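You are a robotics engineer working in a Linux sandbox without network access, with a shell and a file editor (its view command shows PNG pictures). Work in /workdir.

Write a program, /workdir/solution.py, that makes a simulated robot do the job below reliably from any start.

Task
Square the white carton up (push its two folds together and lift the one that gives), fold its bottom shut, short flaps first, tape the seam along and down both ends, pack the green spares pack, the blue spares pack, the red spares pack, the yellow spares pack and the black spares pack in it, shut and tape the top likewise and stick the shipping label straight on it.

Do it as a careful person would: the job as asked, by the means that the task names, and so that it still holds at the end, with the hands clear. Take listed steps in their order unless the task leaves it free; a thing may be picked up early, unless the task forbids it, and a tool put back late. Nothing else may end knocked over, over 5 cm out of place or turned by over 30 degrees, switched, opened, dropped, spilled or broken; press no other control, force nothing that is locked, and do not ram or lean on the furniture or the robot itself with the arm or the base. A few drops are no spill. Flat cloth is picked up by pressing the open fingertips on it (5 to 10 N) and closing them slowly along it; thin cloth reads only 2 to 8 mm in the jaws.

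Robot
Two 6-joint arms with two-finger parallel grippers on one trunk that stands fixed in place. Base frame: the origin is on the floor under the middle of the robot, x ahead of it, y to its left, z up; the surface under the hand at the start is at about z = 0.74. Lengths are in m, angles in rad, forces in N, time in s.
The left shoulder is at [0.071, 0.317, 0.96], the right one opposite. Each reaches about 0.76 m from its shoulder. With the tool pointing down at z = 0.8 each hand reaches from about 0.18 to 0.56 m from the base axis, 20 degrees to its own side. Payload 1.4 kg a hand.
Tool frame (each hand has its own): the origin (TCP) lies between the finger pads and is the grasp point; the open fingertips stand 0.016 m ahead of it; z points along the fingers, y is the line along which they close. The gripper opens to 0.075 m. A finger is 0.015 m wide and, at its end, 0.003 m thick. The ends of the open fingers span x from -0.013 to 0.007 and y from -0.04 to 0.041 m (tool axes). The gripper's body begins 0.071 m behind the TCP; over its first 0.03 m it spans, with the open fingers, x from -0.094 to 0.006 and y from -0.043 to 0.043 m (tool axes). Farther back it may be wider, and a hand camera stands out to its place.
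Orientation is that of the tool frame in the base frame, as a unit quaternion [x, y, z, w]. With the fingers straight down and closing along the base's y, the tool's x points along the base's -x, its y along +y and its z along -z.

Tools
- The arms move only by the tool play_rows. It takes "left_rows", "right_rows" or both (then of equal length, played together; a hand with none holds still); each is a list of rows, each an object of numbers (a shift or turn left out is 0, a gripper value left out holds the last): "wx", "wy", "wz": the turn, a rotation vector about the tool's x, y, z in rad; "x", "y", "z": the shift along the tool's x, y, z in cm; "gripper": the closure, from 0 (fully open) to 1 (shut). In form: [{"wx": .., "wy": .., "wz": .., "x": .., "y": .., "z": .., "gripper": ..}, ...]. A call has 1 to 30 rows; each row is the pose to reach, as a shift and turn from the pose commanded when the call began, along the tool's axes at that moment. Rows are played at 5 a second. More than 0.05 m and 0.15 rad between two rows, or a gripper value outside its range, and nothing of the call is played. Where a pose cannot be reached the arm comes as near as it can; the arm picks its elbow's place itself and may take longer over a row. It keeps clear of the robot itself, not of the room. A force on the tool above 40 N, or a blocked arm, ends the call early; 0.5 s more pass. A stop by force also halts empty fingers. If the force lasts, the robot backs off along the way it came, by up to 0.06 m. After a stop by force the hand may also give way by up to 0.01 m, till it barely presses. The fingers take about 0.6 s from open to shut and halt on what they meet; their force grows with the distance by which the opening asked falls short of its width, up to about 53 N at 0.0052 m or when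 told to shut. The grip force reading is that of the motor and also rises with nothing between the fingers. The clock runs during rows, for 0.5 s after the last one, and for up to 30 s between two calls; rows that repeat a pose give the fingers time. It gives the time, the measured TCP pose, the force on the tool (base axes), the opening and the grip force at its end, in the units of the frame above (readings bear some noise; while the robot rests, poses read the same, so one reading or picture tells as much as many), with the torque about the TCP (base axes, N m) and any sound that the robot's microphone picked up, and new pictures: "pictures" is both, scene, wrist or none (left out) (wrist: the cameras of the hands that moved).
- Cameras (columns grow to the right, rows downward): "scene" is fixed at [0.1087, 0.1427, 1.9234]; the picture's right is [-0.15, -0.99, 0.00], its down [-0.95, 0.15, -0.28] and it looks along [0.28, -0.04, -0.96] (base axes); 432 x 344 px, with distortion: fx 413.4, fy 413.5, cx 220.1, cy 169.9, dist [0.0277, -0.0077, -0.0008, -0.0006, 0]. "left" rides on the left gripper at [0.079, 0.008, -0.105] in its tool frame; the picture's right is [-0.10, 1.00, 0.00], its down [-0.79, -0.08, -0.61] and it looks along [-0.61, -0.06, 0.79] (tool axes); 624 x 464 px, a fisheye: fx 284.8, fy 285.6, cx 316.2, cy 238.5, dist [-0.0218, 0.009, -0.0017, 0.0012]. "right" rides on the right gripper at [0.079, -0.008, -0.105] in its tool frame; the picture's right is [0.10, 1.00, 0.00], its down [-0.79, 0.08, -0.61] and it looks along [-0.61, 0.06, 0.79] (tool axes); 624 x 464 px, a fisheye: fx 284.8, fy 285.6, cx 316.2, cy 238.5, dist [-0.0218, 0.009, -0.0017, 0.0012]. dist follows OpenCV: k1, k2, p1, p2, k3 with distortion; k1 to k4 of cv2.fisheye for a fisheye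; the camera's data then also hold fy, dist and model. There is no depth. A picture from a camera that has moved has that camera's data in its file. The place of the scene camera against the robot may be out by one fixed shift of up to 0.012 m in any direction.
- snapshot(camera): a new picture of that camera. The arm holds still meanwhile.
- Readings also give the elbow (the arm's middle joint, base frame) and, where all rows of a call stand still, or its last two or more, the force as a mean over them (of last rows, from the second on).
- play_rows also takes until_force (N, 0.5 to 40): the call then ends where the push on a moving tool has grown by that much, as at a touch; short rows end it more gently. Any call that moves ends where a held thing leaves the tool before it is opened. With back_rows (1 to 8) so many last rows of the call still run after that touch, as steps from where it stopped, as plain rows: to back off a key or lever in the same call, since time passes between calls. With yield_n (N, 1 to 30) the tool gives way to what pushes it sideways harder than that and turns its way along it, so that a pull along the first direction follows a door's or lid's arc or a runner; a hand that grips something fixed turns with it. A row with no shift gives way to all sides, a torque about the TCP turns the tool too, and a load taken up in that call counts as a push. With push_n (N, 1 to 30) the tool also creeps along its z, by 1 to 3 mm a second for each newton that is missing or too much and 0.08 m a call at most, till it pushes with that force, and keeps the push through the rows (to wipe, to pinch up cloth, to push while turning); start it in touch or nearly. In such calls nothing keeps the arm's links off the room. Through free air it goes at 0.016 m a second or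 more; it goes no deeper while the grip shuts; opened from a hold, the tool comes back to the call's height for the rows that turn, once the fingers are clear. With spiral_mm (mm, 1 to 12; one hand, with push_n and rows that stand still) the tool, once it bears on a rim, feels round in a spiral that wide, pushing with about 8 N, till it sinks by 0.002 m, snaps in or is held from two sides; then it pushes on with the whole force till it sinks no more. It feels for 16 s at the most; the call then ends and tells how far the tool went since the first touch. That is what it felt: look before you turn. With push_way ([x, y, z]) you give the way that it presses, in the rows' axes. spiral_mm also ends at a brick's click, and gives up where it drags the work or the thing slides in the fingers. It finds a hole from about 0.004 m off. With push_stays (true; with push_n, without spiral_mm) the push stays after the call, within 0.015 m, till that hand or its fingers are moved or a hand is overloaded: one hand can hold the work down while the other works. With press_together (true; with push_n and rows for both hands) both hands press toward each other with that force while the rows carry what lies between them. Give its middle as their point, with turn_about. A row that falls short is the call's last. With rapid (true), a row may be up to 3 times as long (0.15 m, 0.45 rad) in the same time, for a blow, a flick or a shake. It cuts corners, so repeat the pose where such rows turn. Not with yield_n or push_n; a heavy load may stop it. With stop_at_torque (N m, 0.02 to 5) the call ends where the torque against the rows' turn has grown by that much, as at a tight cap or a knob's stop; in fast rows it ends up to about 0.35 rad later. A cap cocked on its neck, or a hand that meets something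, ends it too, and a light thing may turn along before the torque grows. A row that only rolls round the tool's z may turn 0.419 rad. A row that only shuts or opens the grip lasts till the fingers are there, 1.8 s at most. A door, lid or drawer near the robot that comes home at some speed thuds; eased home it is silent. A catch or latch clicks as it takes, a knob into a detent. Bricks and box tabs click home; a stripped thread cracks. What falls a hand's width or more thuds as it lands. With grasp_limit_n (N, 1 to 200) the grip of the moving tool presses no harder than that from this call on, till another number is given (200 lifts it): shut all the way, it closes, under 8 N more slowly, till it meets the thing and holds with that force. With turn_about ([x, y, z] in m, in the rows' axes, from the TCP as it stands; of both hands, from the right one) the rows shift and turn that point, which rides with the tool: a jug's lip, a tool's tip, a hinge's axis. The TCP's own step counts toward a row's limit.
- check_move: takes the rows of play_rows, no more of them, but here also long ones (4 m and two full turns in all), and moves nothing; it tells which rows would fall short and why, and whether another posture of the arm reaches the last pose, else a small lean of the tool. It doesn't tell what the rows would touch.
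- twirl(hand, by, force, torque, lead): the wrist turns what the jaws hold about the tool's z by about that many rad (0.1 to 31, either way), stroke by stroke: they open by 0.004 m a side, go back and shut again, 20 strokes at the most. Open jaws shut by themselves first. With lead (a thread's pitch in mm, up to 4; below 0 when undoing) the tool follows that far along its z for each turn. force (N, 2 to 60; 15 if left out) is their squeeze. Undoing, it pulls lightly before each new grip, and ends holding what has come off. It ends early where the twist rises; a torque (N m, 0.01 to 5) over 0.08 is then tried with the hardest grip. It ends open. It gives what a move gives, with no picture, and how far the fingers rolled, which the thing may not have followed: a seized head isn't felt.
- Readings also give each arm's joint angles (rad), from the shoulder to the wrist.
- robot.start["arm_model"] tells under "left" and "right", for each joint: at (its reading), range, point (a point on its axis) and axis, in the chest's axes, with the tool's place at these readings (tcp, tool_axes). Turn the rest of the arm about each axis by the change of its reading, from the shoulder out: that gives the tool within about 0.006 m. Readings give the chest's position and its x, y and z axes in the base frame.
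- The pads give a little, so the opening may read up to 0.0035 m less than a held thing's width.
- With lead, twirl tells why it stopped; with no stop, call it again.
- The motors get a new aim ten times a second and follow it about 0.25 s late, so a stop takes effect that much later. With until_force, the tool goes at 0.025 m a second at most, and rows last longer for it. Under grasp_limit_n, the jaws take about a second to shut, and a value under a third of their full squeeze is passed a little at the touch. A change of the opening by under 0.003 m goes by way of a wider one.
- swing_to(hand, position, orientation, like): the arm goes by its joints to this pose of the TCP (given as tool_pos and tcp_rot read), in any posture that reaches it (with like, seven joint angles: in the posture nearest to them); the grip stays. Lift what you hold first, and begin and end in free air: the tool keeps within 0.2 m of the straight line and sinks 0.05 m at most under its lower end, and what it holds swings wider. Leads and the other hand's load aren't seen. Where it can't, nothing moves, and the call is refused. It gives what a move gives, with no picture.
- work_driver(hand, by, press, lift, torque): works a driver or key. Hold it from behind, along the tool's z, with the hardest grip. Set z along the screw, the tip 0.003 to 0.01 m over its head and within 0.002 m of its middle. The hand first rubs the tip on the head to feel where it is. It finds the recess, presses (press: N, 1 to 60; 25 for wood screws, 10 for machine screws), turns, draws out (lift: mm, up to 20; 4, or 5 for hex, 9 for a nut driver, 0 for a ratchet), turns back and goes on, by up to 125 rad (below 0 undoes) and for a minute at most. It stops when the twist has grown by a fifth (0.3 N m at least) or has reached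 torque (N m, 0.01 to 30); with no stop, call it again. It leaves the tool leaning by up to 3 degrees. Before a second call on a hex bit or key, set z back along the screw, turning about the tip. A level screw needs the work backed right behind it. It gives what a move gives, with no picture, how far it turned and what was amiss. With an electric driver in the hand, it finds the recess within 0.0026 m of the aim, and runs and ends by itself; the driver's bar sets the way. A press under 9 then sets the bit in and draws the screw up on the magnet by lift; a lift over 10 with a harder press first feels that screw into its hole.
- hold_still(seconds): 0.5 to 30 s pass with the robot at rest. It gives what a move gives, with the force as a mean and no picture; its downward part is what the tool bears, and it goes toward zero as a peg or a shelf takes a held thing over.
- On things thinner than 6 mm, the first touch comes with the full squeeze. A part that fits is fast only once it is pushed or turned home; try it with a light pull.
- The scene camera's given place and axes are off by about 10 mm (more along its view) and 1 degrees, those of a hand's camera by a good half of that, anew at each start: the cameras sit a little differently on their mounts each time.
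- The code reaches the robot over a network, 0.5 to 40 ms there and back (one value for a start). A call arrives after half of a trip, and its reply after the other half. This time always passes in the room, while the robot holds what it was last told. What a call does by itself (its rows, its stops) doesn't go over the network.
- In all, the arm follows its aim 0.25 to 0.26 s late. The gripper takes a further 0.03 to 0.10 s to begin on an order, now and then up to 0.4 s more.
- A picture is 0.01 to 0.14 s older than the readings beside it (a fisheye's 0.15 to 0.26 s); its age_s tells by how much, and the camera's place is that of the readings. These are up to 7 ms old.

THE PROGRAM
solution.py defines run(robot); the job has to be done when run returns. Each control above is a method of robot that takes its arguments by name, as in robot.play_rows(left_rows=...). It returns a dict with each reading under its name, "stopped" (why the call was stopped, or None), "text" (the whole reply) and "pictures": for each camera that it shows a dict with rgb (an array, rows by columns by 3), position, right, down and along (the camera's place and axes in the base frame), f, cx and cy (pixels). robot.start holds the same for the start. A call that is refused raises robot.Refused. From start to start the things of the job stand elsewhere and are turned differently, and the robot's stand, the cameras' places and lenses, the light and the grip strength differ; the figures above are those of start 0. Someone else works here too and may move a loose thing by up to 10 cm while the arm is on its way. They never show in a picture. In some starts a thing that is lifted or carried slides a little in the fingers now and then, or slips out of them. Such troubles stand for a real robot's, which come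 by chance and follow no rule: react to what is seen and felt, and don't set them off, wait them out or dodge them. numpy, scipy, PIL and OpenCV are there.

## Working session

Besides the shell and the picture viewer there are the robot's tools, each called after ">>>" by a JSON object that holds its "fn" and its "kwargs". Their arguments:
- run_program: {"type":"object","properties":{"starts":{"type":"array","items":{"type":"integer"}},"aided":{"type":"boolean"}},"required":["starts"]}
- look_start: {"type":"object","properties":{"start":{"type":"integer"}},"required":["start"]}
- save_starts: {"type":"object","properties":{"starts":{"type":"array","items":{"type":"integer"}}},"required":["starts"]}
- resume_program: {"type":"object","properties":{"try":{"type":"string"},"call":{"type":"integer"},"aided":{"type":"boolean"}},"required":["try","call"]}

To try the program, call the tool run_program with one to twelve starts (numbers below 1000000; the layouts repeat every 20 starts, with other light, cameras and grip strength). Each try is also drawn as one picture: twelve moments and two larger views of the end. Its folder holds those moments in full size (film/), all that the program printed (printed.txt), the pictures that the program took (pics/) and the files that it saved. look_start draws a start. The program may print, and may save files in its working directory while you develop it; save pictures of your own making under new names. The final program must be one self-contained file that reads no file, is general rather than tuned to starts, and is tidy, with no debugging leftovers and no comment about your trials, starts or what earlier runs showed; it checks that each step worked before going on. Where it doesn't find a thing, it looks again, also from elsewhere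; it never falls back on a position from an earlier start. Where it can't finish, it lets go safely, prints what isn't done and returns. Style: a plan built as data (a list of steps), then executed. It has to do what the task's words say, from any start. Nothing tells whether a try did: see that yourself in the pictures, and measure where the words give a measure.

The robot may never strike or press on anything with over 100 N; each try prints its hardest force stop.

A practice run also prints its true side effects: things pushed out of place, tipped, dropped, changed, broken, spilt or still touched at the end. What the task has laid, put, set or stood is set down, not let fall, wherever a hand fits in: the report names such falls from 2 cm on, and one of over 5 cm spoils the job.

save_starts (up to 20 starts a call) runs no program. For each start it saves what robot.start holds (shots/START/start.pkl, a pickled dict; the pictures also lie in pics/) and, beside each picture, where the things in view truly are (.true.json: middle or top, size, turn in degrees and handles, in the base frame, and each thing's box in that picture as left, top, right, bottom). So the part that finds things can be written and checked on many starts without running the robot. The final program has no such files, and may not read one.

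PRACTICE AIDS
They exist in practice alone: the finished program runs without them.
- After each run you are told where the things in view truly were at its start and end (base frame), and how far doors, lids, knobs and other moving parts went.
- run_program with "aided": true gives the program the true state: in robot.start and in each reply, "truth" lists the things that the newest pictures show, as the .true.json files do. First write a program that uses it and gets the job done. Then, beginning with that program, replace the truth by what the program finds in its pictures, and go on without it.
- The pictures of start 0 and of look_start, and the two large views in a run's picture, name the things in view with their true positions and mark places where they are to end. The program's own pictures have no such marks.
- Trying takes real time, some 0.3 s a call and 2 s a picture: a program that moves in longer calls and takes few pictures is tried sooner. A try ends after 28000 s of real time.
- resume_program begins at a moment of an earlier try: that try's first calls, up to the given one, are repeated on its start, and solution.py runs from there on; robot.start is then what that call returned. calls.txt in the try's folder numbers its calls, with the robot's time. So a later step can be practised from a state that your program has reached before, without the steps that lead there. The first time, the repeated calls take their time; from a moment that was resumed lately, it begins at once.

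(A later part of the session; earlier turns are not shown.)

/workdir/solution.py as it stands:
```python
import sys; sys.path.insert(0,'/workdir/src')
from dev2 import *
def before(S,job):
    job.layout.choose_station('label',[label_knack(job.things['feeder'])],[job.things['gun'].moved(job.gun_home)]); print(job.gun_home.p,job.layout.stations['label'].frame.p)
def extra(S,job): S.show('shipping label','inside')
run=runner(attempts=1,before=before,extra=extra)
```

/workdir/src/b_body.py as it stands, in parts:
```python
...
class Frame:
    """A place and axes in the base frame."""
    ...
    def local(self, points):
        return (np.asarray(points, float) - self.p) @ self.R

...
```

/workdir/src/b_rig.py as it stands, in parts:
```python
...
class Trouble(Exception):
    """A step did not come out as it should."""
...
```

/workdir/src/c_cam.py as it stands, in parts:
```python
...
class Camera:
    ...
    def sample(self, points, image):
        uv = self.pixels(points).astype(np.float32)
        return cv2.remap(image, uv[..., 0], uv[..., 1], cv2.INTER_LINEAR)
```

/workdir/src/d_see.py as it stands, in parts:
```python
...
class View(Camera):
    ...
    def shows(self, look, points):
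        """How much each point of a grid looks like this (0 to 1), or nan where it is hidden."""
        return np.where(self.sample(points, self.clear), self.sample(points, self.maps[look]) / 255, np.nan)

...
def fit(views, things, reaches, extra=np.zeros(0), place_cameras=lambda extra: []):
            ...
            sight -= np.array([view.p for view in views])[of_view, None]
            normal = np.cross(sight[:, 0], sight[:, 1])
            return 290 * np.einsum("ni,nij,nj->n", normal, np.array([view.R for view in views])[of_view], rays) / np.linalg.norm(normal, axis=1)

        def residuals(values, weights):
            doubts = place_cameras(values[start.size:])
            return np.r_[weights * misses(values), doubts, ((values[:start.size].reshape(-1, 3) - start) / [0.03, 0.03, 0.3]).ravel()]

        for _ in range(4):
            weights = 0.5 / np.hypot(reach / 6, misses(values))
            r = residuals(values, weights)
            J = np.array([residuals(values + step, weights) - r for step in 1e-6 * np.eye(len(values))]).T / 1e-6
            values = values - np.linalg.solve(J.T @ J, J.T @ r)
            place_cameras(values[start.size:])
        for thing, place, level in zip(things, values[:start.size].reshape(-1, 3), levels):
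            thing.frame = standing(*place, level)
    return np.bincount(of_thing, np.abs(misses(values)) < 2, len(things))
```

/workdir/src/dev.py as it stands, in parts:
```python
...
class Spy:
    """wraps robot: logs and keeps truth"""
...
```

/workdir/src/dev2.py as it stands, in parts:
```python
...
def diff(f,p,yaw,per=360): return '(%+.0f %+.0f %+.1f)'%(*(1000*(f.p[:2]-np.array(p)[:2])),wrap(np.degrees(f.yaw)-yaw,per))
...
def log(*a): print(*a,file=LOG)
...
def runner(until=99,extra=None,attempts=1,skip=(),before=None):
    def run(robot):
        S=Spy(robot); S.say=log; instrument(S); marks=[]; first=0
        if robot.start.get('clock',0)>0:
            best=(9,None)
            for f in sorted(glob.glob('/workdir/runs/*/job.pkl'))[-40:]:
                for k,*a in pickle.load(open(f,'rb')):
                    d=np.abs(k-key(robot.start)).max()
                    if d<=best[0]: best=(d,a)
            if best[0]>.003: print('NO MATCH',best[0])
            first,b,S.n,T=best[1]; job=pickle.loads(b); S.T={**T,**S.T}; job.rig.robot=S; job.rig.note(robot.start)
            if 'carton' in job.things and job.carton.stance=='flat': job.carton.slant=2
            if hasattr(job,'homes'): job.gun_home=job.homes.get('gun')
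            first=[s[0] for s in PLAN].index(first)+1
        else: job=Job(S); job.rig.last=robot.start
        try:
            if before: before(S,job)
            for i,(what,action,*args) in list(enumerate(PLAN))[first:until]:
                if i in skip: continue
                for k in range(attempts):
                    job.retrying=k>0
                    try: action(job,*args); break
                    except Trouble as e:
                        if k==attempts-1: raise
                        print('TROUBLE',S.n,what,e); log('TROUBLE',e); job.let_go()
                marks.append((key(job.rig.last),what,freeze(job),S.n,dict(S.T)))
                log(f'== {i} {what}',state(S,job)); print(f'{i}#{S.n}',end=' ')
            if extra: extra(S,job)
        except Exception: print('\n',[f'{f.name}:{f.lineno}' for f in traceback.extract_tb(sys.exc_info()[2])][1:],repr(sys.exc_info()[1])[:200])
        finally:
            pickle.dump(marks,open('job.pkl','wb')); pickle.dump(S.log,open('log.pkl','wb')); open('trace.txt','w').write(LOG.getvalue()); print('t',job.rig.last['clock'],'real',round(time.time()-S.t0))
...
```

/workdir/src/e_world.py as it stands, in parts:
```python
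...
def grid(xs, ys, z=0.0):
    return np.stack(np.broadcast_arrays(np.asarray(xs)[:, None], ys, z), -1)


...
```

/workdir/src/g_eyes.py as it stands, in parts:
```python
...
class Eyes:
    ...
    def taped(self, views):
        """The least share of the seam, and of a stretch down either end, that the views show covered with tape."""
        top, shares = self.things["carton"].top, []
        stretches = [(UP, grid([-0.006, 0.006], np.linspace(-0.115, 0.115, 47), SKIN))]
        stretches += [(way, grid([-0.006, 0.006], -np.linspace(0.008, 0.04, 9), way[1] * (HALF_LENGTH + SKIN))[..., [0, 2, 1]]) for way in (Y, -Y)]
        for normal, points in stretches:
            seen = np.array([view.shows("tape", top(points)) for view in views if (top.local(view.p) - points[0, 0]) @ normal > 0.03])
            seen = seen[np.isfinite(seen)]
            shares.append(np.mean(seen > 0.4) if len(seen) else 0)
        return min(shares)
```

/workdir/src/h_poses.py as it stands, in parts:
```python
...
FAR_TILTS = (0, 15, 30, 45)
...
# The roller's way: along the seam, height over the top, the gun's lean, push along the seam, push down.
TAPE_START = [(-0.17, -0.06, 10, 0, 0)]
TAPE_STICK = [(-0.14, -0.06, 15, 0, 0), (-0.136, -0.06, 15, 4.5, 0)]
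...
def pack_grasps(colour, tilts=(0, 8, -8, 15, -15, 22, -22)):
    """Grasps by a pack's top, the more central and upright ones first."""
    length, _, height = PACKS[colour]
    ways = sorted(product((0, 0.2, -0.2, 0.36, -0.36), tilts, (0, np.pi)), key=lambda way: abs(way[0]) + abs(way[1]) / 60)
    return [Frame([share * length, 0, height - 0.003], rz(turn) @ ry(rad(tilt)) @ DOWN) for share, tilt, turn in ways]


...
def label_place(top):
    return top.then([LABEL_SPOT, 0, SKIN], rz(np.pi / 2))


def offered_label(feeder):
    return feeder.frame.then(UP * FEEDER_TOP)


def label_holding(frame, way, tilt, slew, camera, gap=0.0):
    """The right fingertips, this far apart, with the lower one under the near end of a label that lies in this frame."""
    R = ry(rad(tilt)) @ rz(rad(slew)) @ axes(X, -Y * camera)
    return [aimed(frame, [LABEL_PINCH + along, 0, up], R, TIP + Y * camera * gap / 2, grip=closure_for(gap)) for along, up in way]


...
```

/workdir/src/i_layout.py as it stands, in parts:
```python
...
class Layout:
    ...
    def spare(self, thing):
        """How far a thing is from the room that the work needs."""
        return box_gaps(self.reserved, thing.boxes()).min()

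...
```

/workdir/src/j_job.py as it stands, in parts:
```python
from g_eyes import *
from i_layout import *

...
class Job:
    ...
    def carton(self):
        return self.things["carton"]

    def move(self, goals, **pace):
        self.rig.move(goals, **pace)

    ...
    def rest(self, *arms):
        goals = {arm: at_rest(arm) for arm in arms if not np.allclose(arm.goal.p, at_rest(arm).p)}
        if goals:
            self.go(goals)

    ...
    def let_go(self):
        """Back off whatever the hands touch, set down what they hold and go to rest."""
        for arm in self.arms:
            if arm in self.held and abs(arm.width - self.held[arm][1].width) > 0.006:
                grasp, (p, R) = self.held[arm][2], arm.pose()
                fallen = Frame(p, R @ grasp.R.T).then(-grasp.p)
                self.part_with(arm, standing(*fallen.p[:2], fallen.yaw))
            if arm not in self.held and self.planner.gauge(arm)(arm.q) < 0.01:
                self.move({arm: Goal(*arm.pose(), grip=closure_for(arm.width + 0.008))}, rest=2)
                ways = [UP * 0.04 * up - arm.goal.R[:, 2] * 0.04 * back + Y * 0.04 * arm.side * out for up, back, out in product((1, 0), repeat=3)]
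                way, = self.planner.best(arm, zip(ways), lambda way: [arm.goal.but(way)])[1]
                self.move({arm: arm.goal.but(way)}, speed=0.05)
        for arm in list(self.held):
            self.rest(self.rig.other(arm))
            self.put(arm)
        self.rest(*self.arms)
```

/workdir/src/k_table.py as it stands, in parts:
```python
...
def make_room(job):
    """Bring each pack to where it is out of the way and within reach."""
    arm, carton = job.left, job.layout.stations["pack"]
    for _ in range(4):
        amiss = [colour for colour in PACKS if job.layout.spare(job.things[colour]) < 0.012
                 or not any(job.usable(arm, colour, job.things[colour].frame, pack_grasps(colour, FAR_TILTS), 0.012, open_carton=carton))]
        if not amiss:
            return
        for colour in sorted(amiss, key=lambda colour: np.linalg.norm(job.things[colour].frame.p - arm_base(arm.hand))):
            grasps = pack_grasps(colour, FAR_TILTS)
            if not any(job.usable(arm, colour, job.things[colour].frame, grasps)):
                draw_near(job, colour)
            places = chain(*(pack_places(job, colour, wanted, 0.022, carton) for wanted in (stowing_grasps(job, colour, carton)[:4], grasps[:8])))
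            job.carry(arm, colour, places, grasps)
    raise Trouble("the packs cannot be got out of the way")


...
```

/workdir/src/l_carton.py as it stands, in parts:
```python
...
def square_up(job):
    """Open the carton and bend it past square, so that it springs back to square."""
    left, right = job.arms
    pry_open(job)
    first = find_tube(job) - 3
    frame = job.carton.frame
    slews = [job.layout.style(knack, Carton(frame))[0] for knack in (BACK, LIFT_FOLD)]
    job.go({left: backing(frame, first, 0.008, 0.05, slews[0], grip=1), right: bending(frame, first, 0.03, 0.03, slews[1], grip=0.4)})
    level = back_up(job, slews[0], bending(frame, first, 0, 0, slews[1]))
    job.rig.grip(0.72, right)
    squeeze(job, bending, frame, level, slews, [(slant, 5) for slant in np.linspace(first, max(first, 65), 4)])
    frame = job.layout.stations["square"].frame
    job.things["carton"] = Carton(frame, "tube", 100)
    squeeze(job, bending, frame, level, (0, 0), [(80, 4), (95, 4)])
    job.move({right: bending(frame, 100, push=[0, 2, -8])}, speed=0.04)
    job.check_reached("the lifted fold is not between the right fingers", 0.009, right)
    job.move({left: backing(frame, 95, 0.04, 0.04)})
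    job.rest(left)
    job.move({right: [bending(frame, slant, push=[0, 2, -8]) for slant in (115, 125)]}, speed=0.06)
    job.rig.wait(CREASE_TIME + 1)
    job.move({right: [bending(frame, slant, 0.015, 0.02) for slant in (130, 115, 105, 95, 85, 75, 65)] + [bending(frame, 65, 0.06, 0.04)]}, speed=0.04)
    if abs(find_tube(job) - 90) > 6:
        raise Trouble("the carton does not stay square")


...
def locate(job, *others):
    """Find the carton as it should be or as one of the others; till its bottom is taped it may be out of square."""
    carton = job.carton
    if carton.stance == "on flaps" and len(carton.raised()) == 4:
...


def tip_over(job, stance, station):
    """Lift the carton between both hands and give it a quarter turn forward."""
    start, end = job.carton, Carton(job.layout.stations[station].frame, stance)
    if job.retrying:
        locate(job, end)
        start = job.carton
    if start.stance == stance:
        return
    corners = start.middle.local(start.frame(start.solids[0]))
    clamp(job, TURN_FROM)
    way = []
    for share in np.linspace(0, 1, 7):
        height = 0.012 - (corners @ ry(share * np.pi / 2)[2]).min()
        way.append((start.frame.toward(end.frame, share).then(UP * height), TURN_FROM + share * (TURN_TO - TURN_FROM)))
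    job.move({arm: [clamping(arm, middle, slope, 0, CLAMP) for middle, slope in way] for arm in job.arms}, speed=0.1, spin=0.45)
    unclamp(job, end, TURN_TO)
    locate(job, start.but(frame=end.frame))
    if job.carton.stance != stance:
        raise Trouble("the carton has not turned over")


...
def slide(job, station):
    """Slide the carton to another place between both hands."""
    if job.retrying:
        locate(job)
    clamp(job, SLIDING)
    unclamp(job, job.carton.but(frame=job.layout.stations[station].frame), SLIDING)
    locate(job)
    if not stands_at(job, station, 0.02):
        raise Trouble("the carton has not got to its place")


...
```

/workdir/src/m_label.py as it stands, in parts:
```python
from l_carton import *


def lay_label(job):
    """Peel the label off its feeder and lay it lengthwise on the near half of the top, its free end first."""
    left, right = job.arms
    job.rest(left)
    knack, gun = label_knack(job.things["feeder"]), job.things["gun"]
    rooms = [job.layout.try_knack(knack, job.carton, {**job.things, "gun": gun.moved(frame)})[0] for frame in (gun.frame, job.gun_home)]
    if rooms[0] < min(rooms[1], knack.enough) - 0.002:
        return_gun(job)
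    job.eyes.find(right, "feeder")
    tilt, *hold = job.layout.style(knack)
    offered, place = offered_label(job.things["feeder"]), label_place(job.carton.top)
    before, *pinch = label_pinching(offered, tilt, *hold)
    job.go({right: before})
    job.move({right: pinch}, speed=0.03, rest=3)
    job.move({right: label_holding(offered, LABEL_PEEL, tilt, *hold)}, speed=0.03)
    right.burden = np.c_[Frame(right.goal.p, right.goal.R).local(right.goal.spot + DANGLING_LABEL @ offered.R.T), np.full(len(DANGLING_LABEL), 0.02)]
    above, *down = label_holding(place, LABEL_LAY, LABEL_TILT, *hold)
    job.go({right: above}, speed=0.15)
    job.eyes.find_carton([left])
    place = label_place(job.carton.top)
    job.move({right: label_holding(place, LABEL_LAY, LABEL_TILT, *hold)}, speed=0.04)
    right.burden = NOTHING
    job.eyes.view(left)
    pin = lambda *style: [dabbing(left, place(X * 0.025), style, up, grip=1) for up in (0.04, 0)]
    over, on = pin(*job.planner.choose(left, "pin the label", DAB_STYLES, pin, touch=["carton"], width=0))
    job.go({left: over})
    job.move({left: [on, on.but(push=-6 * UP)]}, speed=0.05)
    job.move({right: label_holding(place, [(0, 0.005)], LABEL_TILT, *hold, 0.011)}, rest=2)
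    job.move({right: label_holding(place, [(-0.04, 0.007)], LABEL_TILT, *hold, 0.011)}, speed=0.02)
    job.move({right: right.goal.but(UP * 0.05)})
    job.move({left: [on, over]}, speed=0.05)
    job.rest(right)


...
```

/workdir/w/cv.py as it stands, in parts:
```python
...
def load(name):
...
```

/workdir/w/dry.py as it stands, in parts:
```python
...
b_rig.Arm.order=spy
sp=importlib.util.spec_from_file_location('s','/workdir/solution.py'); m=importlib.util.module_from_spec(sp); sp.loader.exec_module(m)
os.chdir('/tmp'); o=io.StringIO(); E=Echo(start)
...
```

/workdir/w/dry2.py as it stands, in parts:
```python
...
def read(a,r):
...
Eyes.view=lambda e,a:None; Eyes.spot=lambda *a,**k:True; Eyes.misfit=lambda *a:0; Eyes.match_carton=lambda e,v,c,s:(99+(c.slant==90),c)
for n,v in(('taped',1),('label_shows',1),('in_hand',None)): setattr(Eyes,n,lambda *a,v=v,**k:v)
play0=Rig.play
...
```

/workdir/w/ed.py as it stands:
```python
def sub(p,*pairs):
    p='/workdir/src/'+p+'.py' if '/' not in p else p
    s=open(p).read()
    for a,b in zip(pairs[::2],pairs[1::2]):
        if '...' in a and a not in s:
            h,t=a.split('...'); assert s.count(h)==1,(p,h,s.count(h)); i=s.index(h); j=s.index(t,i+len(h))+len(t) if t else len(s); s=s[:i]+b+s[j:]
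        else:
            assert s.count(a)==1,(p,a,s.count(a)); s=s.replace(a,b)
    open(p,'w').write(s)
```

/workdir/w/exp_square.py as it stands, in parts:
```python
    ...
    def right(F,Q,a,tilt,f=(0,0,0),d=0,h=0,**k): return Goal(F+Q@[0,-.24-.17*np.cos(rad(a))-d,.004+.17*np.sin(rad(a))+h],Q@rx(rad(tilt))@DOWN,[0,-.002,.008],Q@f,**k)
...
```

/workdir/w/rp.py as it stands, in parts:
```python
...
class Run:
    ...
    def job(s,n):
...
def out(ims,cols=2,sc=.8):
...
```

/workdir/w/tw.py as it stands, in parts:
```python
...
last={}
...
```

>>> {"fn": "resume_program", "kwargs": {"try": "078_start33", "call": 459, "aided": true}}

```text
start 33: the program ran to its end; ended at 1043 s after 63 calls; force stops 0; side effects: none; picture: runs/081_start33/film.png
truly, at the start (base frame, m): white carton middle [0.348, 0.044, 0.742], turned -70.0 degrees; spares pack middle [0.398, 0.254, 0.76], turned 84.0 degrees; white carton inside top [0.306, 0.029, 0.828], turned -70.0 degrees; spares pack middle [0.274, 0.279, 0.756], turned -115.0 degrees; spares pack middle [0.511, 0.389, 0.753], turned 78.0 degrees; spares pack middle [0.374, 0.421, 0.755], turned 114.0 degrees; spares pack middle [0.534, 0.289, 0.752], turned 71.0 degrees; shipping label middle [0.424, -0.53, 0.815], turned -91.0 degrees; white carton front bottom flap middle [0.259, 0.012, 0.742], turned to 0.0 degrees (shut 90.0, open 0.0); white carton left bottom flap middle [0.251, 0.047, 0.749], turned to 0.0 degrees (shut 90.0, open 0.0); white carton back bottom flap middle [0.317, -0.148, 0.752], turned to 0.0 degrees (shut 90.0, open 0.0); white carton left wall middle [0.336, 0.077, 0.749], turned to 2.0 degrees (shut 90.0, open 0.0); white carton back wall middle [0.405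, -0.116, 0.752], turned to 178.0 degrees (shut 90.0, open 0.0); white carton front top flap middle [0.436, 0.076, 0.742], turned to 0.0 degrees (shut 90.0, open 0.0); white carton left top flap middle [0.42, 0.108, 0.749], turned to 0.0 degrees (shut 90.0, open 0.0); white carton back top flap middle [0.494, -0.084, 0.752], turned to 0.0 degrees (shut 90.0, open 0.0)
truly, at the end (base frame, m): white carton middle [0.512, -0.003, 0.792], turned -91.0 degrees; shipping label middle [0.385, -0.003, 0.845], turned -1.0 degrees; red tape gun middle [0.363, -0.358, 0.769], turned 3.0 degrees; white carton right wall middle [0.423, -0.126, 0.792], turned to 87.9 degrees (shut 90.0, open 0.0); white carton right top flap middle [0.423, -0.083, 0.839], turned to 89.9 degrees (shut 90.0, open 0.0); white carton left wall middle [0.428, 0.118, 0.792], turned to 87.9 degrees (shut 90.0, open 0.0); white carton left top flap middle [0.429, 0.074, 0.839], turned to 89.9 degrees (shut 90.0, open 0.0); label feeder middle [0.45, -0.531, 0.777], turned -91.0 degrees; white carton back top flap middle [0.382, -0.006, 0.843], turned to 90.2 degrees (shut 90.0, open 0.0); white carton back wall middle [0.339, -0.006, 0.792], turned to 92.1 degrees (shut 90.0, open 0.0); white carton front top flap middle [0.469, -0.002, 0.843], turned to 90.2 degrees (shut 90.0, open 0.0)
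truly, parts that move: white carton front bottom flap turns from 90 (shut) to 0 (open) degrees: 0 at the start, 0 to 0 on the way, 0 at the end; white carton left bottom flap turns from 90 (shut) to 0 (open) degrees: 0 at the start, 0 to 0 on the way, 0 at the end; white carton back bottom flap turns from 90 (shut) to 0 (open) degrees: 0 at the start, 0 to 90 on the way, 90 at the end; white carton left wall turns from 90 (shut) to 0 (open) degrees: 2 at the start, 2 to 87.9 on the way, 87.9 at the end; white carton back wall turns from 90 (shut) to 0 (open) degrees: 178 at the start, 92.1 to 178 on the way, 92.1 at the end; white carton front top flap turns from 90 (shut) to 0 (open) degrees: 0 at the start, 0 to 90.2 on the way, 90.2 at the end; white carton left top flap turns from 90 (shut) to 0 (open) degrees: 0 at the start, 0 to 90 on the way, 89.9 at the end; white carton back top flap turns from 90 (shut) to 0 (open) degrees: 0 at the start, 0 to 90.3 on the way, 90.2 at the end
[ 0.27  -0.379  0.74 ] [0.42 0.   0.74]
21#469 22#493 23#507 24#521 25#522     shipping label {'centre': [0.385, -0.003, 0.845], 'yaw': -1.0, 'tilt': 0} 
    inside {'top': [0.424, -0.095, 0.748], 'yaw': -95.0} STALE
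t 1042.9 real 96
```

```bash
cd /workdir; python w/tw.py 081 469 507 lab | cut -c1-140; cd w; cat > t1.py <<'E'
from rp import *
r=Run('081'); ns=[e[0] for e in r.log if e[1]=='snapshot']; print([(n,r.hand[n][0]) for n in ns])
out([cv2.imread(r.file[n])[20:330,100:520] for n in [n for n in ns if 483<n<=507][:1]+[n for n in ns if 493<n<=507][1:]],sc=1.1)
E
python t1.py
```

```text
[(462, 'l'), (463, 'r'), (468, 'l'), (469, 'r'), (474, 'r'), (482, 'l'), (485, 'l'), (497, 'l'), (498, 'r'), (506, 'l'), (507, 'r'), (512, 'r'), (521, 'r')]  File "/workdir/w/tw.py", line 17
    if n in tr or ch: print(n,tr.get(n,nm),'|',*[f'{k}={v}' for k,v in ch.items()])
IndentationError: unexpected indent
```

View /workdir/w/a.png

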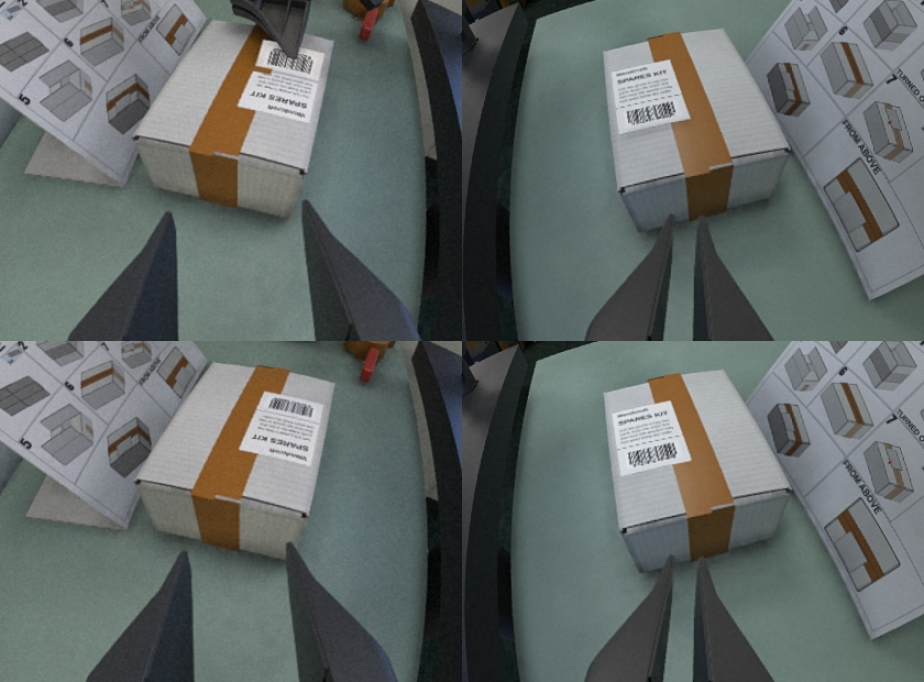

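```bash
cd /workdir; python - <<'E'
import sys; sys.path.insert(0,'w')
from ed import sub
s=open('w/tw.py').read(); print(s[-420:])
sub('g_eyes','        return min(shares)\n','''        return min(shares)

    def label_slant(self, views):
        """The angle, in degrees, between the carton's edges and the lines of print on its top."""
        points = grid(np.arange(-0.08, 0.08, 0.001), np.arange(-0.11, 0.11, 0.001), SKIN)
        angles, sharpness, area = np.arange(-45, 45.0), 0, 0
        for view in views:
            light, clear = (view.sample(self.things["carton"].top(points), image) for image in (view.log[..., 0].copy(), view.clear))
            ink = points[(cv2.morphologyEx(light, cv2.MORPH_BLACKHAT, np.ones((11, 11))) > 0.18) & (clear > 0)]
            lines = [np.histogram(ink @ rz(rad(angle))[:, 1], np.arange(-0.1505, 0.15, 0.002))[0] for angle in angles]
            sharpness, area = sharpness + np.sum(np.diff(lines) ** 2, axis=1), max(area, len(ink))
        if area < 400:
            raise Trouble("the label does not show on the carton")
        return angles[np.argmax(sharpness)]
''')
sub('m_label','''    right.burden = np.c_''','''    check_label_held(job)
    right.burden = np.c_''','''    place = label_place(job.carton.top)
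    job.move({right: label_holding(place, LABEL_LAY''','''    check_label_held(job)
    place = label_place(job.carton.top)
    job.move({right: label_holding(place, LABEL_LAY''','    job.eyes.view(left)\n','',
'''    above, *down = label_holding(place, LABEL_LAY, LABEL_TILT, *hold)
    job.go({right: above}''','''    job.go({right: label_holding(label_place(job.carton.top), LABEL_LAY, LABEL_TILT, *hold)[0]}''',
'offered, place = offered_label(job.things["feeder"]), label_place(job.carton.top)','offered = offered_label(job.things["feeder"])',
'''    job.rest(right)
''','''    job.eyes.label_slant(locate(job))
''','''    locate(job)
    place = label_place''','''    if job.retrying:
        locate(job)
    place = label_place''','''speed=0.06)
    locate(job)
''','''speed=0.06)
    if abs(job.eyes.label_slant(locate(job))) > 8:
        print("Not done: the shipping label is stuck on, but not straight.")
''','def lay_label','''def check_label_held(job):
    if job.right.width < 0.0001:
        raise Trouble("the label is not in the right hand")


def lay_label''')
sub('j_job','''            if arm not in self.held and self.planner.gauge''','''            if arm not in self.held:
                arm.burden = NOTHING
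            if arm not in self.held and self.planner.gauge''')
E
cat > w/build.py <<'E'
"""concatenate src into one file: build.py [out]"""
import glob,re,sys,ast
HEAD='''"""Makes up a carton from the flat, packs five spares packs in it, tapes it and labels it, with two soft arms.

The hands' cameras find everything and calibrate the arms. The job is the list PLAN at the end of this file: each step
looks, acts and checks, and is tried again if it does not come out as it should.
"""
import re
from contextlib import suppress
from copy import deepcopy
from itertools import chain, product

import cv2
import numpy as np
from scipy.sparse.csgraph import dijkstra
from scipy.spatial.transform import Rotation as Rot
'''
PARTS=[('a_base','Geometry and kinematics'),('b_body','Frames, and the shape of the robot'),('b_rig','Moving the arms'),('e_world','The things on the table'),('f_plan','Finding clear poses and ways'),
 ('c_cam','Pictures'),('d_see',None),('g_eyes','Looking'),('h_poses','Poses of the hands at their work'),('i_layout','Where the work is done'),('j_job','Picking and placing'),
 ('k_table','Steps: the table, the tape gun and the packs'),('l_carton','Steps: the carton'),('m_label','Steps: the label'),('n_run','The plan')]
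o=HEAD
for m,title in PARTS:
    s=re.sub(r'^(from \S+ import .*|import .*)\n','',open(f'/workdir/src/{m}.py').read(),flags=re.M).strip()
    o+='\n\n'+(f'# {"-"*8} {title} '.ljust(120,'-')+'\n\n' if title else '')+s+'\n'
t=ast.parse(o); names=[n.name for n in t.body if hasattr(n,'name')]+[x.id for n in t.body if isinstance(n,ast.Assign) for g in n.targets for x in ast.walk(g) if isinstance(x,ast.Name)]
meths=[f.name for n in t.body if isinstance(n,ast.ClassDef) for f in n.body if hasattr(f,'name') and f.name[0]!='_']
print('lines',o.count('\n'),'longest',max(map(len,o.split('\n'))),'twice',{n for n in names if names.count(n)>1},'unused',[n for n in names+meths if len(re.findall(rf'\b{n}\b',o))<2])
open(sys.argv[1] if sys.argv[1:] else '/workdir/solution.py','w').write(o)
E
python w/build.py /tmp/sol.py; cd w; cat > t1.py <<'E'
from rp import *
r=Run('081'); j=r.job(507); V=[r.view(j,n) for n in(506,507)]; print(j.eyes.label_slant(V),[j.eyes.label_slant([v]) for v in V],j.eyes.taped(V))
j=r.job(469); V=[r.view(j,n) for n in(468,469)]
try: print(j.eyes.label_slant(V))
except Trouble as e: print(e)
r=Run('078'); j=r.job(245); V=[r.view(j,n) for n in(244,245)]; print(j.eyes.taped(V))
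for v,s in zip(V,(1,-1)): print(np.round(v.shows('tape',j.carton.top(grid([0],-np.arange(.03,.08,.004),s*.124)[...,[0,2,1]])),1))
print([(e[0],e[3].get('right_gripper_width')) for e in Run('081').log if 475<e[0]<490])
E
python t1.py; python dry2.py 1; python -c "
import cv2; cv2.imwrite('/workdir/w/a.png',cv2.imread('/tmp/lay01.png'))"
```

```text
)) if 'now' in t and only in k}
        if 'inside' in T: now['in']='%s %.0f'%(T['inside']['top'],T['inside']['yaw']+90)
        if 'shipping label' in T and only=='lab': t=T['shipping label']; now['lab']='%s %.0f t%.0f'%(t['centre'],t['yaw'],t.get('tilt',0))
    ch={k:v for k,v in now.items() if last.get(k)!=v}; last.update(now)
        if n in tr or ch: print(n,tr.get(n,nm),'|',*[f'{k}={v}' for k,v in ch.items()])

lines 2090 longest 164 twice set() unused ['rot']
0.0 [np.float64(1.0), np.float64(0.0)] 0.7553191489361702
the label does not show on the carton
1.0
[[1. 1. 1. 1. 1. 1. 1. 1. 0. 0. 0. 0. 0.]]
[[1.  1.  1.  1.  1.  1.  1.  0.9 0.  0.  0.  0.  0. ]]
[(476, 0.0004), (477, 0.0004), (478, 0.0004), (479, 0.0004), (480, 0.0004), (481, 0.0004), (482, None), (483, 0.0004), (484, 0.0004), (485, None), (486, 0.0004), (487, 0.0004), (488, 0.0004), (489, 0.0114)]
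1:s(0.42,0.00,0) t(0.42,0.00,0) b(0.43,-0.08,0) p(0.44,0.08,0) t(0.47,-0.08,0) l(0.42,0.00,0) 2s
   FAIL move the packs out of the way: Trouble('the packs cannot be got out of the way') ['make_room:124'] sim 42 calls 26 cpu 5
   
```

View /workdir/w/a.png

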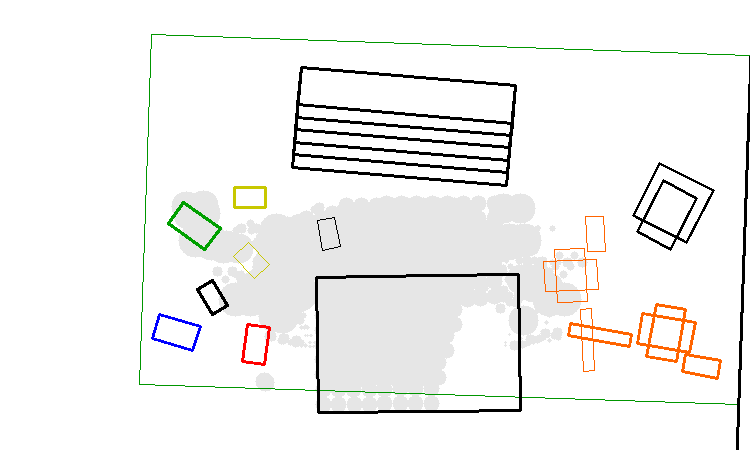

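```bash
cd /workdir; python - <<'E'
import sys; sys.path.insert(0,'w')
from ed import sub
sub('/workdir/w/tw.py','\n    ch={','\n        ch={')
sub('a_base','def rot(axis, angle):...def rx','def rx')
sub('k_table','''    for _ in range(4):
        amiss = [colour for colour in PACKS if job.layout.spare(job.things[colour]) < 0.012
''','''    for spare in (0.022, 0.022, 0.022, 0.012, 0.004, -0.01, -0.04):
        amiss = [colour for colour in PACKS if job.layout.spare(job.things[colour]) < spare / 2
''','pack_grasps(colour, FAR_TILTS), 0.012, open_carton','pack_grasps(colour, FAR_TILTS), max(spare / 2, 0.008), open_carton','wanted, 0.022, carton)','wanted, max(spare, 0), carton)')
s=open('src/h_poses.py').read().replace(', -0.06, 1',', -0.056, 1').replace('-0.062','-0.058'); open('src/h_poses.py','w').write(s)
sub('/workdir/w/dry2.py',"('label_shows',1)","('label_slant',0)")
sub('dev2',"print(f'{i}#{S.n}',end=' ')","print(S.n,end=' ')")
E
grep -n "^TAPE_\|^BERTH" src/h_poses.py | cut -c1-150
cat > w/slips.py <<'E'
"""moves of things with no hand near, and drift in the hand: slips.py run"""
import sys; sys.path[:0]=['/workdir/src']
from dev2 import *
for d in [d for a in sys.argv[1:] for d in sorted(glob.glob(f'/workdir/runs/{a}*'))]:
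  last={}; held={}; print(d[14:],end=': ')
  for n,nm,kw,r in pickle.load(open(d+'/log.pkl','rb')):
    if 'left_tool_pos' not in r: continue
    class R: start=r; Refused=None
    H={h:Frame(r[h+'_tool_pos'],Rot.from_quat(r[h+'_tcp_rot']).as_matrix()) for h in SIDE}
    if set((r.get('heard') or 'rip').split(', '))-{'rip','snap'}: print(f'[#{n} {r["heard"]}]',end=' ')
    if r['stopped']: print(f'[#{n} {r["stopped"][:50]}]',end=' ')
    for k,t in Spy(R).T.items():
        if k not in(*PACKS,'red tape gun','inside','label feeder','carton leaflet'): continue
        p=np.array(t.get('centre',t.get('top'))); h=min(H,key=lambda h:np.linalg.norm(H[h].p-p)); dist=np.linalg.norm(H[h].p-p)
        grip=r[h+'_finger_force']>20 and r[h+'_gripper_width']>.015 and dist<(.05 if k in PACKS else .08) and k!='inside'
        if grip:
            l=H[h].local(p)
            if k in held and np.linalg.norm(l-held[k])>.004: print(f'[#{n} {k} slid {((l-held[k])*1000).round()} tilt {t.get("tilt")}]',end=' '); held[k]=l
            held.setdefault(k,l)
        else:
            if k in last and k not in held and np.linalg.norm(p-last[k][0])>.012 and (k!='inside' or min(dist,last[k][1])>.19): print(f'[#{last[k][2]}-{n} {k} moved {((p-last[k][0])*1000).round()}]',end=' ')
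            held.pop(k,0)
        last[k]=p,dist,n
  print()
E
cat > solution.py <<'E'
import sys; sys.path.insert(0,'/workdir/src')
from dev2 import *
run=runner(attempts=4)
E
cd w; python dry2.py 1 8; python slips.py 07
```

```text
10:BERTHS = {"green": (0.035, 0.035, 0, 12), "blue": (0.035, -0.06, 0, 12), "red": (-0.024, -0.053, 0, 0),
20:TAPE_START = [(-0.17, -0.056, 10, 0, 0)]
21:TAPE_STICK = [(-0.14, -0.056, 15, 0, 0), (-0.136, -0.056, 15, 4.5, 0)]
22:TAPE_UP = [(-0.136, -0.015, 15, 4, 0), (-0.136, 0.002, 15, 1.5, 0), (-0.128, 0.018, 15, 0, 0), (-0.112, 0.018, 15, 0, 0),
24:TAPE_ON = [(0.06, 0.014, 0, 1, 7), (0.085, 0.014, -62, 1.5, 6)]
25:TAPE_DOWN = [(0.112, 0.014, -62, 2.5, 6), (0.114, 0.022, -60, 0, 0), (0.142, 0.018, -56, 0, 0), (0.146, -0.014, -54, 0, 0),
27:TAPE_EASE = [(0.143, -0.058, -54, 0, 0)]
28:TAPE_CUT = [(0.16, -0.058, -30, 0, 0), (0.24, -0.04, -22, 0, 0)]
1:s(0.42,0.00,0) t(0.42,0.00,0) b(0.43,-0.08,0) p(0.44,0.08,0) t(0.47,-0.08,0) l(0.42,0.00,0) 2s DONE sim 822 calls 316 cpu 10
   lay_label:21 r hit 0.003
8:s(0.42,0.00,0) t(0.42,0.00,0) b(0.43,-0.08,0) p(0.44,0.08,0) t(0.47,-0.08,0) l(0.42,0.00,0) 2s DONE sim 971 calls 380 cpu 15
   square_up:62 l m 0.026; square_up:62 r m -0.038; back_up:17 r m -0.03; square_up:64 r m -0.03; squeeze:28 r m -0.03
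070_start33: 
071_start33: 
072_start33: 
073_start33: 
074_start33: 
075_start33: 
076_start33: [#222 red tape gun slid [ 7. -1.  2.] tilt 89] [#223 red tape gun slid [-1. -4.  0.] tilt 89] [#224 red tape gun slid [-4.  2.  1.] tilt 91] [#228 red tape gun slid [-0.  4. -7.] tilt 91] [#234 red tape gun slid [-0. -4.  0.] tilt 88] [#235-236 inside moved [ 0. 82. 30.]] [#236 red tape gun slid [ 3.  7. -4.] tilt 88] [#236-237 inside moved [  -2. -102.  -30.]] [#237 red tape gun slid [-5. -1.  9.] tilt 9] [#264-265 black moved [-17.  19.   0.]] [#275 stopped in row 5 (left hand): the force on the too] 
077_start33: [#221 red tape gun slid [ 8. -3.  3.] tilt 89] [#223 red tape gun slid [-5. -0. -0.] tilt 90] [#227 red tape gun slid [ 1.  3. -6.] tilt 91] 
078_start33: [#221 red tape gun slid [ 8. -3.  3.] tilt 89] [#223 red tape gun slid [-4. -0. -0.] tilt 90] [#227 red tape gun slid [-2.  5. -7.] tilt 91] [#231 red tape gun slid [-1.  4. -2.] tilt 89] [#232 red tape gun slid [ 5. -2.  3.] tilt 90] [#235 red tape gun slid [ 1. -4.  2.] tilt 90] [#236 red tape gun slid [-8.  3.  2.] tilt 19] [#282 green slid [-4. -0.  5.] tilt 8] [#254-291 inside moved [-44.   0. -81.]] [#342 yellow slid [-2. -1.  5.] tilt 20] [#370 black slid [ 3. -1.  4.] tilt 21] [#380-381 green moved [ -14. -182.    0.]] [#366-381 inside moved [ -16. -179.    0.]] [#380-381 blue moved [ -21. -182.    0.]] [#380-381 red moved [ -20. -177.    0.]] [#380-381 black moved [ -15. -178.    1.]] [#408-409 green moved [ 2. 12.  0.]] [#408-409 blue moved [ 4. 12.  0.]] [#435 red tape gun slid [ 7. -2.  2.] tilt 89] [#436 red tape gun slid [ 0. -4.  0.] tilt 88] [#437 red tape gun slid [-5.  2.  0.] tilt 90] [#441 red tape gun slid [-0.  4. -7.] tilt 91] [#445 red tape gun slid [-0.  3. -3.] tilt 89] [#446 red tape gun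 slid [ 4. -2.  3.] tilt 90] [#450 red tape gun slid [-1. -5. -1.] tilt 56] [#451 red tape gun slid [0. 4. 6.] tilt 0] 
079_start33: [#435 red tape gun slid [ 8. -2.  3.] tilt 90] [#437 red tape gun slid [-2. -5.  1.] tilt 89] [#438 red tape gun slid [-4.  2. -0.] tilt 90] [#442 red tape gun slid [-0.  5. -6.] tilt 91] [#450 red tape gun slid [ 2.  4. -2.] tilt 90] [#466 red tape gun slid [ 2. -3.  2.] tilt 90] [#470 red tape gun slid [-6. -4. -1.] tilt 42] [#471 red tape gun slid [1. 3. 5.] tilt 1] 
```

>>> {"fn": "run_program", "kwargs": {"starts": [35,36], "aided": true}}

```text
start 35: the program ran to its end; ended at 610 s after 336 calls; force stops 1, the hardest at 45 N; side effects: none; picture: runs/082_start35/film.png
truly, at the start (base frame, m): spares pack middle [0.693, 0.422, 0.76], turned 67.0 degrees; white carton inside top [0.367, 0.297, 0.828], turned -91.0 degrees; spares pack middle [0.31, 0.481, 0.756], turned -108.0 degrees; spares pack middle [0.536, 0.522, 0.753], turned 97.0 degrees; spares pack middle [0.351, 0.591, 0.755], turned -114.0 degrees; spares pack middle [0.44, 0.543, 0.752], turned 7.0 degrees; shipping label middle [0.694, -0.191, 0.815], turned -110.0 degrees; white carton left bottom flap middle [0.322, 0.333, 0.749], turned to 0.0 degrees (shut 90.0, open 0.0); white carton back bottom flap middle [0.315, 0.128, 0.752], turned to 0.0 degrees (shut 90.0, open 0.0); white carton front bottom flap middle [0.318, 0.298, 0.742], turned to 0.0 degrees (shut 90.0, open 0.0); white carton left wall middle [0.412, 0.331, 0.749], turned to 2.0 degrees (shut 90.0, open 0.0); white carton back wall middle [0.408, 0.126, 0.752], turned to 178.0 degrees (shut 90.0, open 0.0); white carton left top flap middle [0.502, 0.33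, 0.749], turned to 0.0 degrees (shut 90.0, open 0.0); white carton front top flap middle [0.505, 0.294, 0.742], turned to 0.0 degrees (shut 90.0, open 0.0); white carton back top flap middle [0.502, 0.125, 0.752], turned to 0.0 degrees (shut 90.0, open 0.0); red tape gun middle [0.463, -0.156, 0.769], turned 2.0 degrees
truly, at the end (base frame, m): white carton middle [0.42, 0.061, 0.866], turned 11.0 degrees; spares pack middle [0.43, 0.648, 0.76], turned 120.0 degrees; white carton inside top [0.407, 0.146, 0.912], turned 11.0 degrees; spares pack middle [0.31, 0.481, 0.756], turned -108.0 degrees; spares pack middle [0.536, 0.522, 0.753], turned 97.0 degrees; spares pack middle [0.351, 0.591, 0.755], turned -114.0 degrees; spares pack middle [0.44, 0.543, 0.752], turned 7.0 degrees; shipping label middle [0.694, -0.191, 0.815], turned -110.0 degrees; white carton left bottom flap middle [0.329, 0.132, 0.921], turned to 86.2 degrees (shut 90.0, open 0.0); white carton back bottom flap middle [0.395, 0.22, 0.961], turned to 14.3 degrees (shut 90.0, open 0.0); white carton left wall middle [0.284, 0.124, 0.874], turned to 90.4 degrees (shut 90.0, open 0.0); white carton front bottom flap middle [0.424, 0.067, 0.959], turned to 9.7 degrees (shut 90.0, open 0.0); white carton back wall middle [0.388, 0.232, 0.869], turned to 89.6 degrees (shut 90.0, open 0.0); white carton right bottom flap middle [0.485, 0.16, 0.918], turned to 78.4 degrees (shut 90.0, open 0.0); white carton left top flap middle [0.281, 0.125, 0.784], turned to 2.6 degrees (shut 90.0, open 0.0); white carton back top flap middle [0.378, 0.255, 0.783], turned to -32.8 degrees (shut 90.0, open 0.0)
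truly, parts that move: white carton left bottom flap turns from 90 (shut) to 0 (open) degrees: 0 at the start, 0 to 144.1 on the way, 86.2 at the end; white carton back bottom flap turns from 90 (shut) to 0 (open) degrees: 0 at the start, -3.7 to 76.7 on the way, 14.3 at the end; white carton front bottom flap turns from 90 (shut) to 0 (open) degrees: 0 at the start, -13.5 to 41 on the way, 9.7 at the end; white carton left wall turns from 90 (shut) to 0 (open) degrees: 2 at the start, 2 to 130.1 on the way, 90.4 at the end; white carton back wall turns from 90 (shut) to 0 (open) degrees: 178 at the start, 49.9 to 178 on the way, 89.6 at the end; white carton left top flap turns from 90 (shut) to 0 (open) degrees: 0 at the start, -14.9 to 38.1 on the way, 2.6 at the end; white carton front top flap turns from 90 (shut) to 0 (open) degrees: 0 at the start, -38.9 to 3.3 on the way, -38.9 at the end; white carton back top flap turns from 90 (shut) to 0 (open) degrees: 0 at the start, -37.2 to 0 on the way, -32.8 at the end
55 76 87 106 TROUBLE 152 square the carton up the carton does not stay square
TROUBLE 184 square the carton up the carton does not stay square
216 227 240 253 TROUBLE 268 fold the long bottom flaps the far flap does not lie flat
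TROUBLE 292 fold the long bottom flaps the move was stopped: stopped in row 17 (left hand): the force on the tool passed its limit at 45 N (the readings are from after the stop); the commanded pose is now the measured one
TROUBLE 314 fold the long bottom flaps the carton is not to be seen as it should be (on flaps)

 ['fold_long_flaps:230', 'fetch_back:163', 'slide:129', 'locate:97', 'find_carton:133'] Trouble('the carton is not to be seen as it should be (on flaps)')
t 609.6 real 654

start 36: the program ran to its end; ended at 448 s after 252 calls; force stops 0; side effects: none; picture: runs/082_start36/film.png
truly, at the start (base frame, m): white carton middle [0.476, 0.16, 0.742], turned -70.0 degrees; spares pack middle [0.686, 0.369, 0.76], turned 11.0 degrees; white carton inside top [0.434, 0.145, 0.828], turned -70.0 degrees; spares pack middle [0.485, 0.375, 0.756], turned -86.0 degrees; spares pack middle [0.682, 0.24, 0.753], turned -3.0 degrees; spares pack middle [0.391, 0.522, 0.755], turned -72.0 degrees; spares pack middle [0.704, 0.141, 0.752], turned 159.0 degrees; shipping label middle [0.635, -0.356, 0.815], turned -96.0 degrees; white carton back bottom flap middle [0.445, -0.031, 0.752], turned to 0.0 degrees (shut 90.0, open 0.0); white carton front bottom flap middle [0.388, 0.128, 0.742], turned to 0.0 degrees (shut 90.0, open 0.0); white carton left bottom flap middle [0.38, 0.163, 0.749], turned to 0.0 degrees (shut 90.0, open 0.0); white carton back wall middle [0.534, 0.0, 0.752], turned to 178.0 degrees (shut 90.0, open 0.0); white carton left wall middle [0.464, 0.193, 0.749], turned to 2.0 degrees (shut 90.0, open 0.0); white carton left top flap middle [0.549, 0.224, 0.749], turned to 0.0 degrees (shut 90.0, open 0.0); red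 tape gun middle [0.513, -0.206, 0.769], turned 2.0 degrees; white carton front top flap middle [0.564, 0.192, 0.742], turned to 0.0 degrees (shut 90.0, open 0.0)
truly, at the end (base frame, m): white carton middle [0.476, 0.16, 0.742], turned -70.0 degrees; spares pack middle [0.481, 0.598, 0.76], turned 150.0 degrees; white carton inside top [0.434, 0.145, 0.828], turned -70.0 degrees; spares pack middle [0.489, 0.477, 0.756], turned -150.0 degrees; spares pack middle [0.382, 0.398, 0.753], turned 0.0 degrees; spares pack middle [0.391, 0.522, 0.755], turned -72.0 degrees; spares pack middle [0.531, 0.374, 0.752], turned -180.0 degrees; shipping label middle [0.635, -0.356, 0.815], turned -96.0 degrees; white carton right bottom flap middle [0.461, -0.063, 0.745], turned to -0.0 degrees (shut 90.0, open 0.0); red tape gun middle [0.365, -0.321, 0.769], turned -70.0 degrees; white carton back bottom flap middle [0.445, -0.031, 0.752], turned to 0.0 degrees (shut 90.0, open 0.0); white carton left wall middle [0.464, 0.193, 0.749], turned to 2.0 degrees (shut 90.0, open 0.0); white carton left bottom flap middle [0.38, 0.163, 0.749], turned to 0.0 degrees (shut 90.0, open 0.0); white carton left top flap middle [0.549, 0.224, 0.749], turned to 0.0 degrees (shut 90.0, open 0.0); white carton back wall middle [0.534, 0.0, 0.752], turned to 178.0 degrees (shut 90.0, open 0.0); white carton front bottom flap middle [0.388, 0.128, 0.742], turned to 0.0 degrees (shut 90.0, open 0.0)
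truly, parts that move: white carton back bottom flap turns from 90 (shut) to 0 (open) degrees: 0 at the start, 0 to 0 on the way, 0 at the end; white carton front bottom flap turns from 90 (shut) to 0 (open) degrees: 0 at the start, 0 to 0 on the way, 0 at the end; white carton left bottom flap turns from 90 (shut) to 0 (open) degrees: 0 at the start, 0 to 0 on the way, 0 at the end; white carton back wall turns from 90 (shut) to 0 (open) degrees: 178 at the start, 178 to 178 on the way, 178 at the end; white carton left wall turns from 90 (shut) to 0 (open) degrees: 2 at the start, 2 to 2 on the way, 2 at the end; white carton left top flap turns from 90 (shut) to 0 (open) degrees: 0 at the start, 0 to 0 on the way, 0 at the end; white carton front top flap turns from 90 (shut) to 0 (open) degrees: 0 at the start, 0 to 0 on the way, 0 at the end; white carton back top flap turns from 90 (shut) to 0 (open) degrees: 0 at the start, 0 to 0 on the way, 0 at the end
55 74 85 226 TROUBLE 231 square the carton up the right hand has no room to pry the carton
TROUBLE 238 square the carton up the right hand has no room to pry the carton
TROUBLE 245 square the carton up the right hand has no room to pry the carton

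 ['square_up:58', 'pry_open:39', 'style:100'] Trouble('the right hand has no room to pry the carton')
t 448.0 real 414
```

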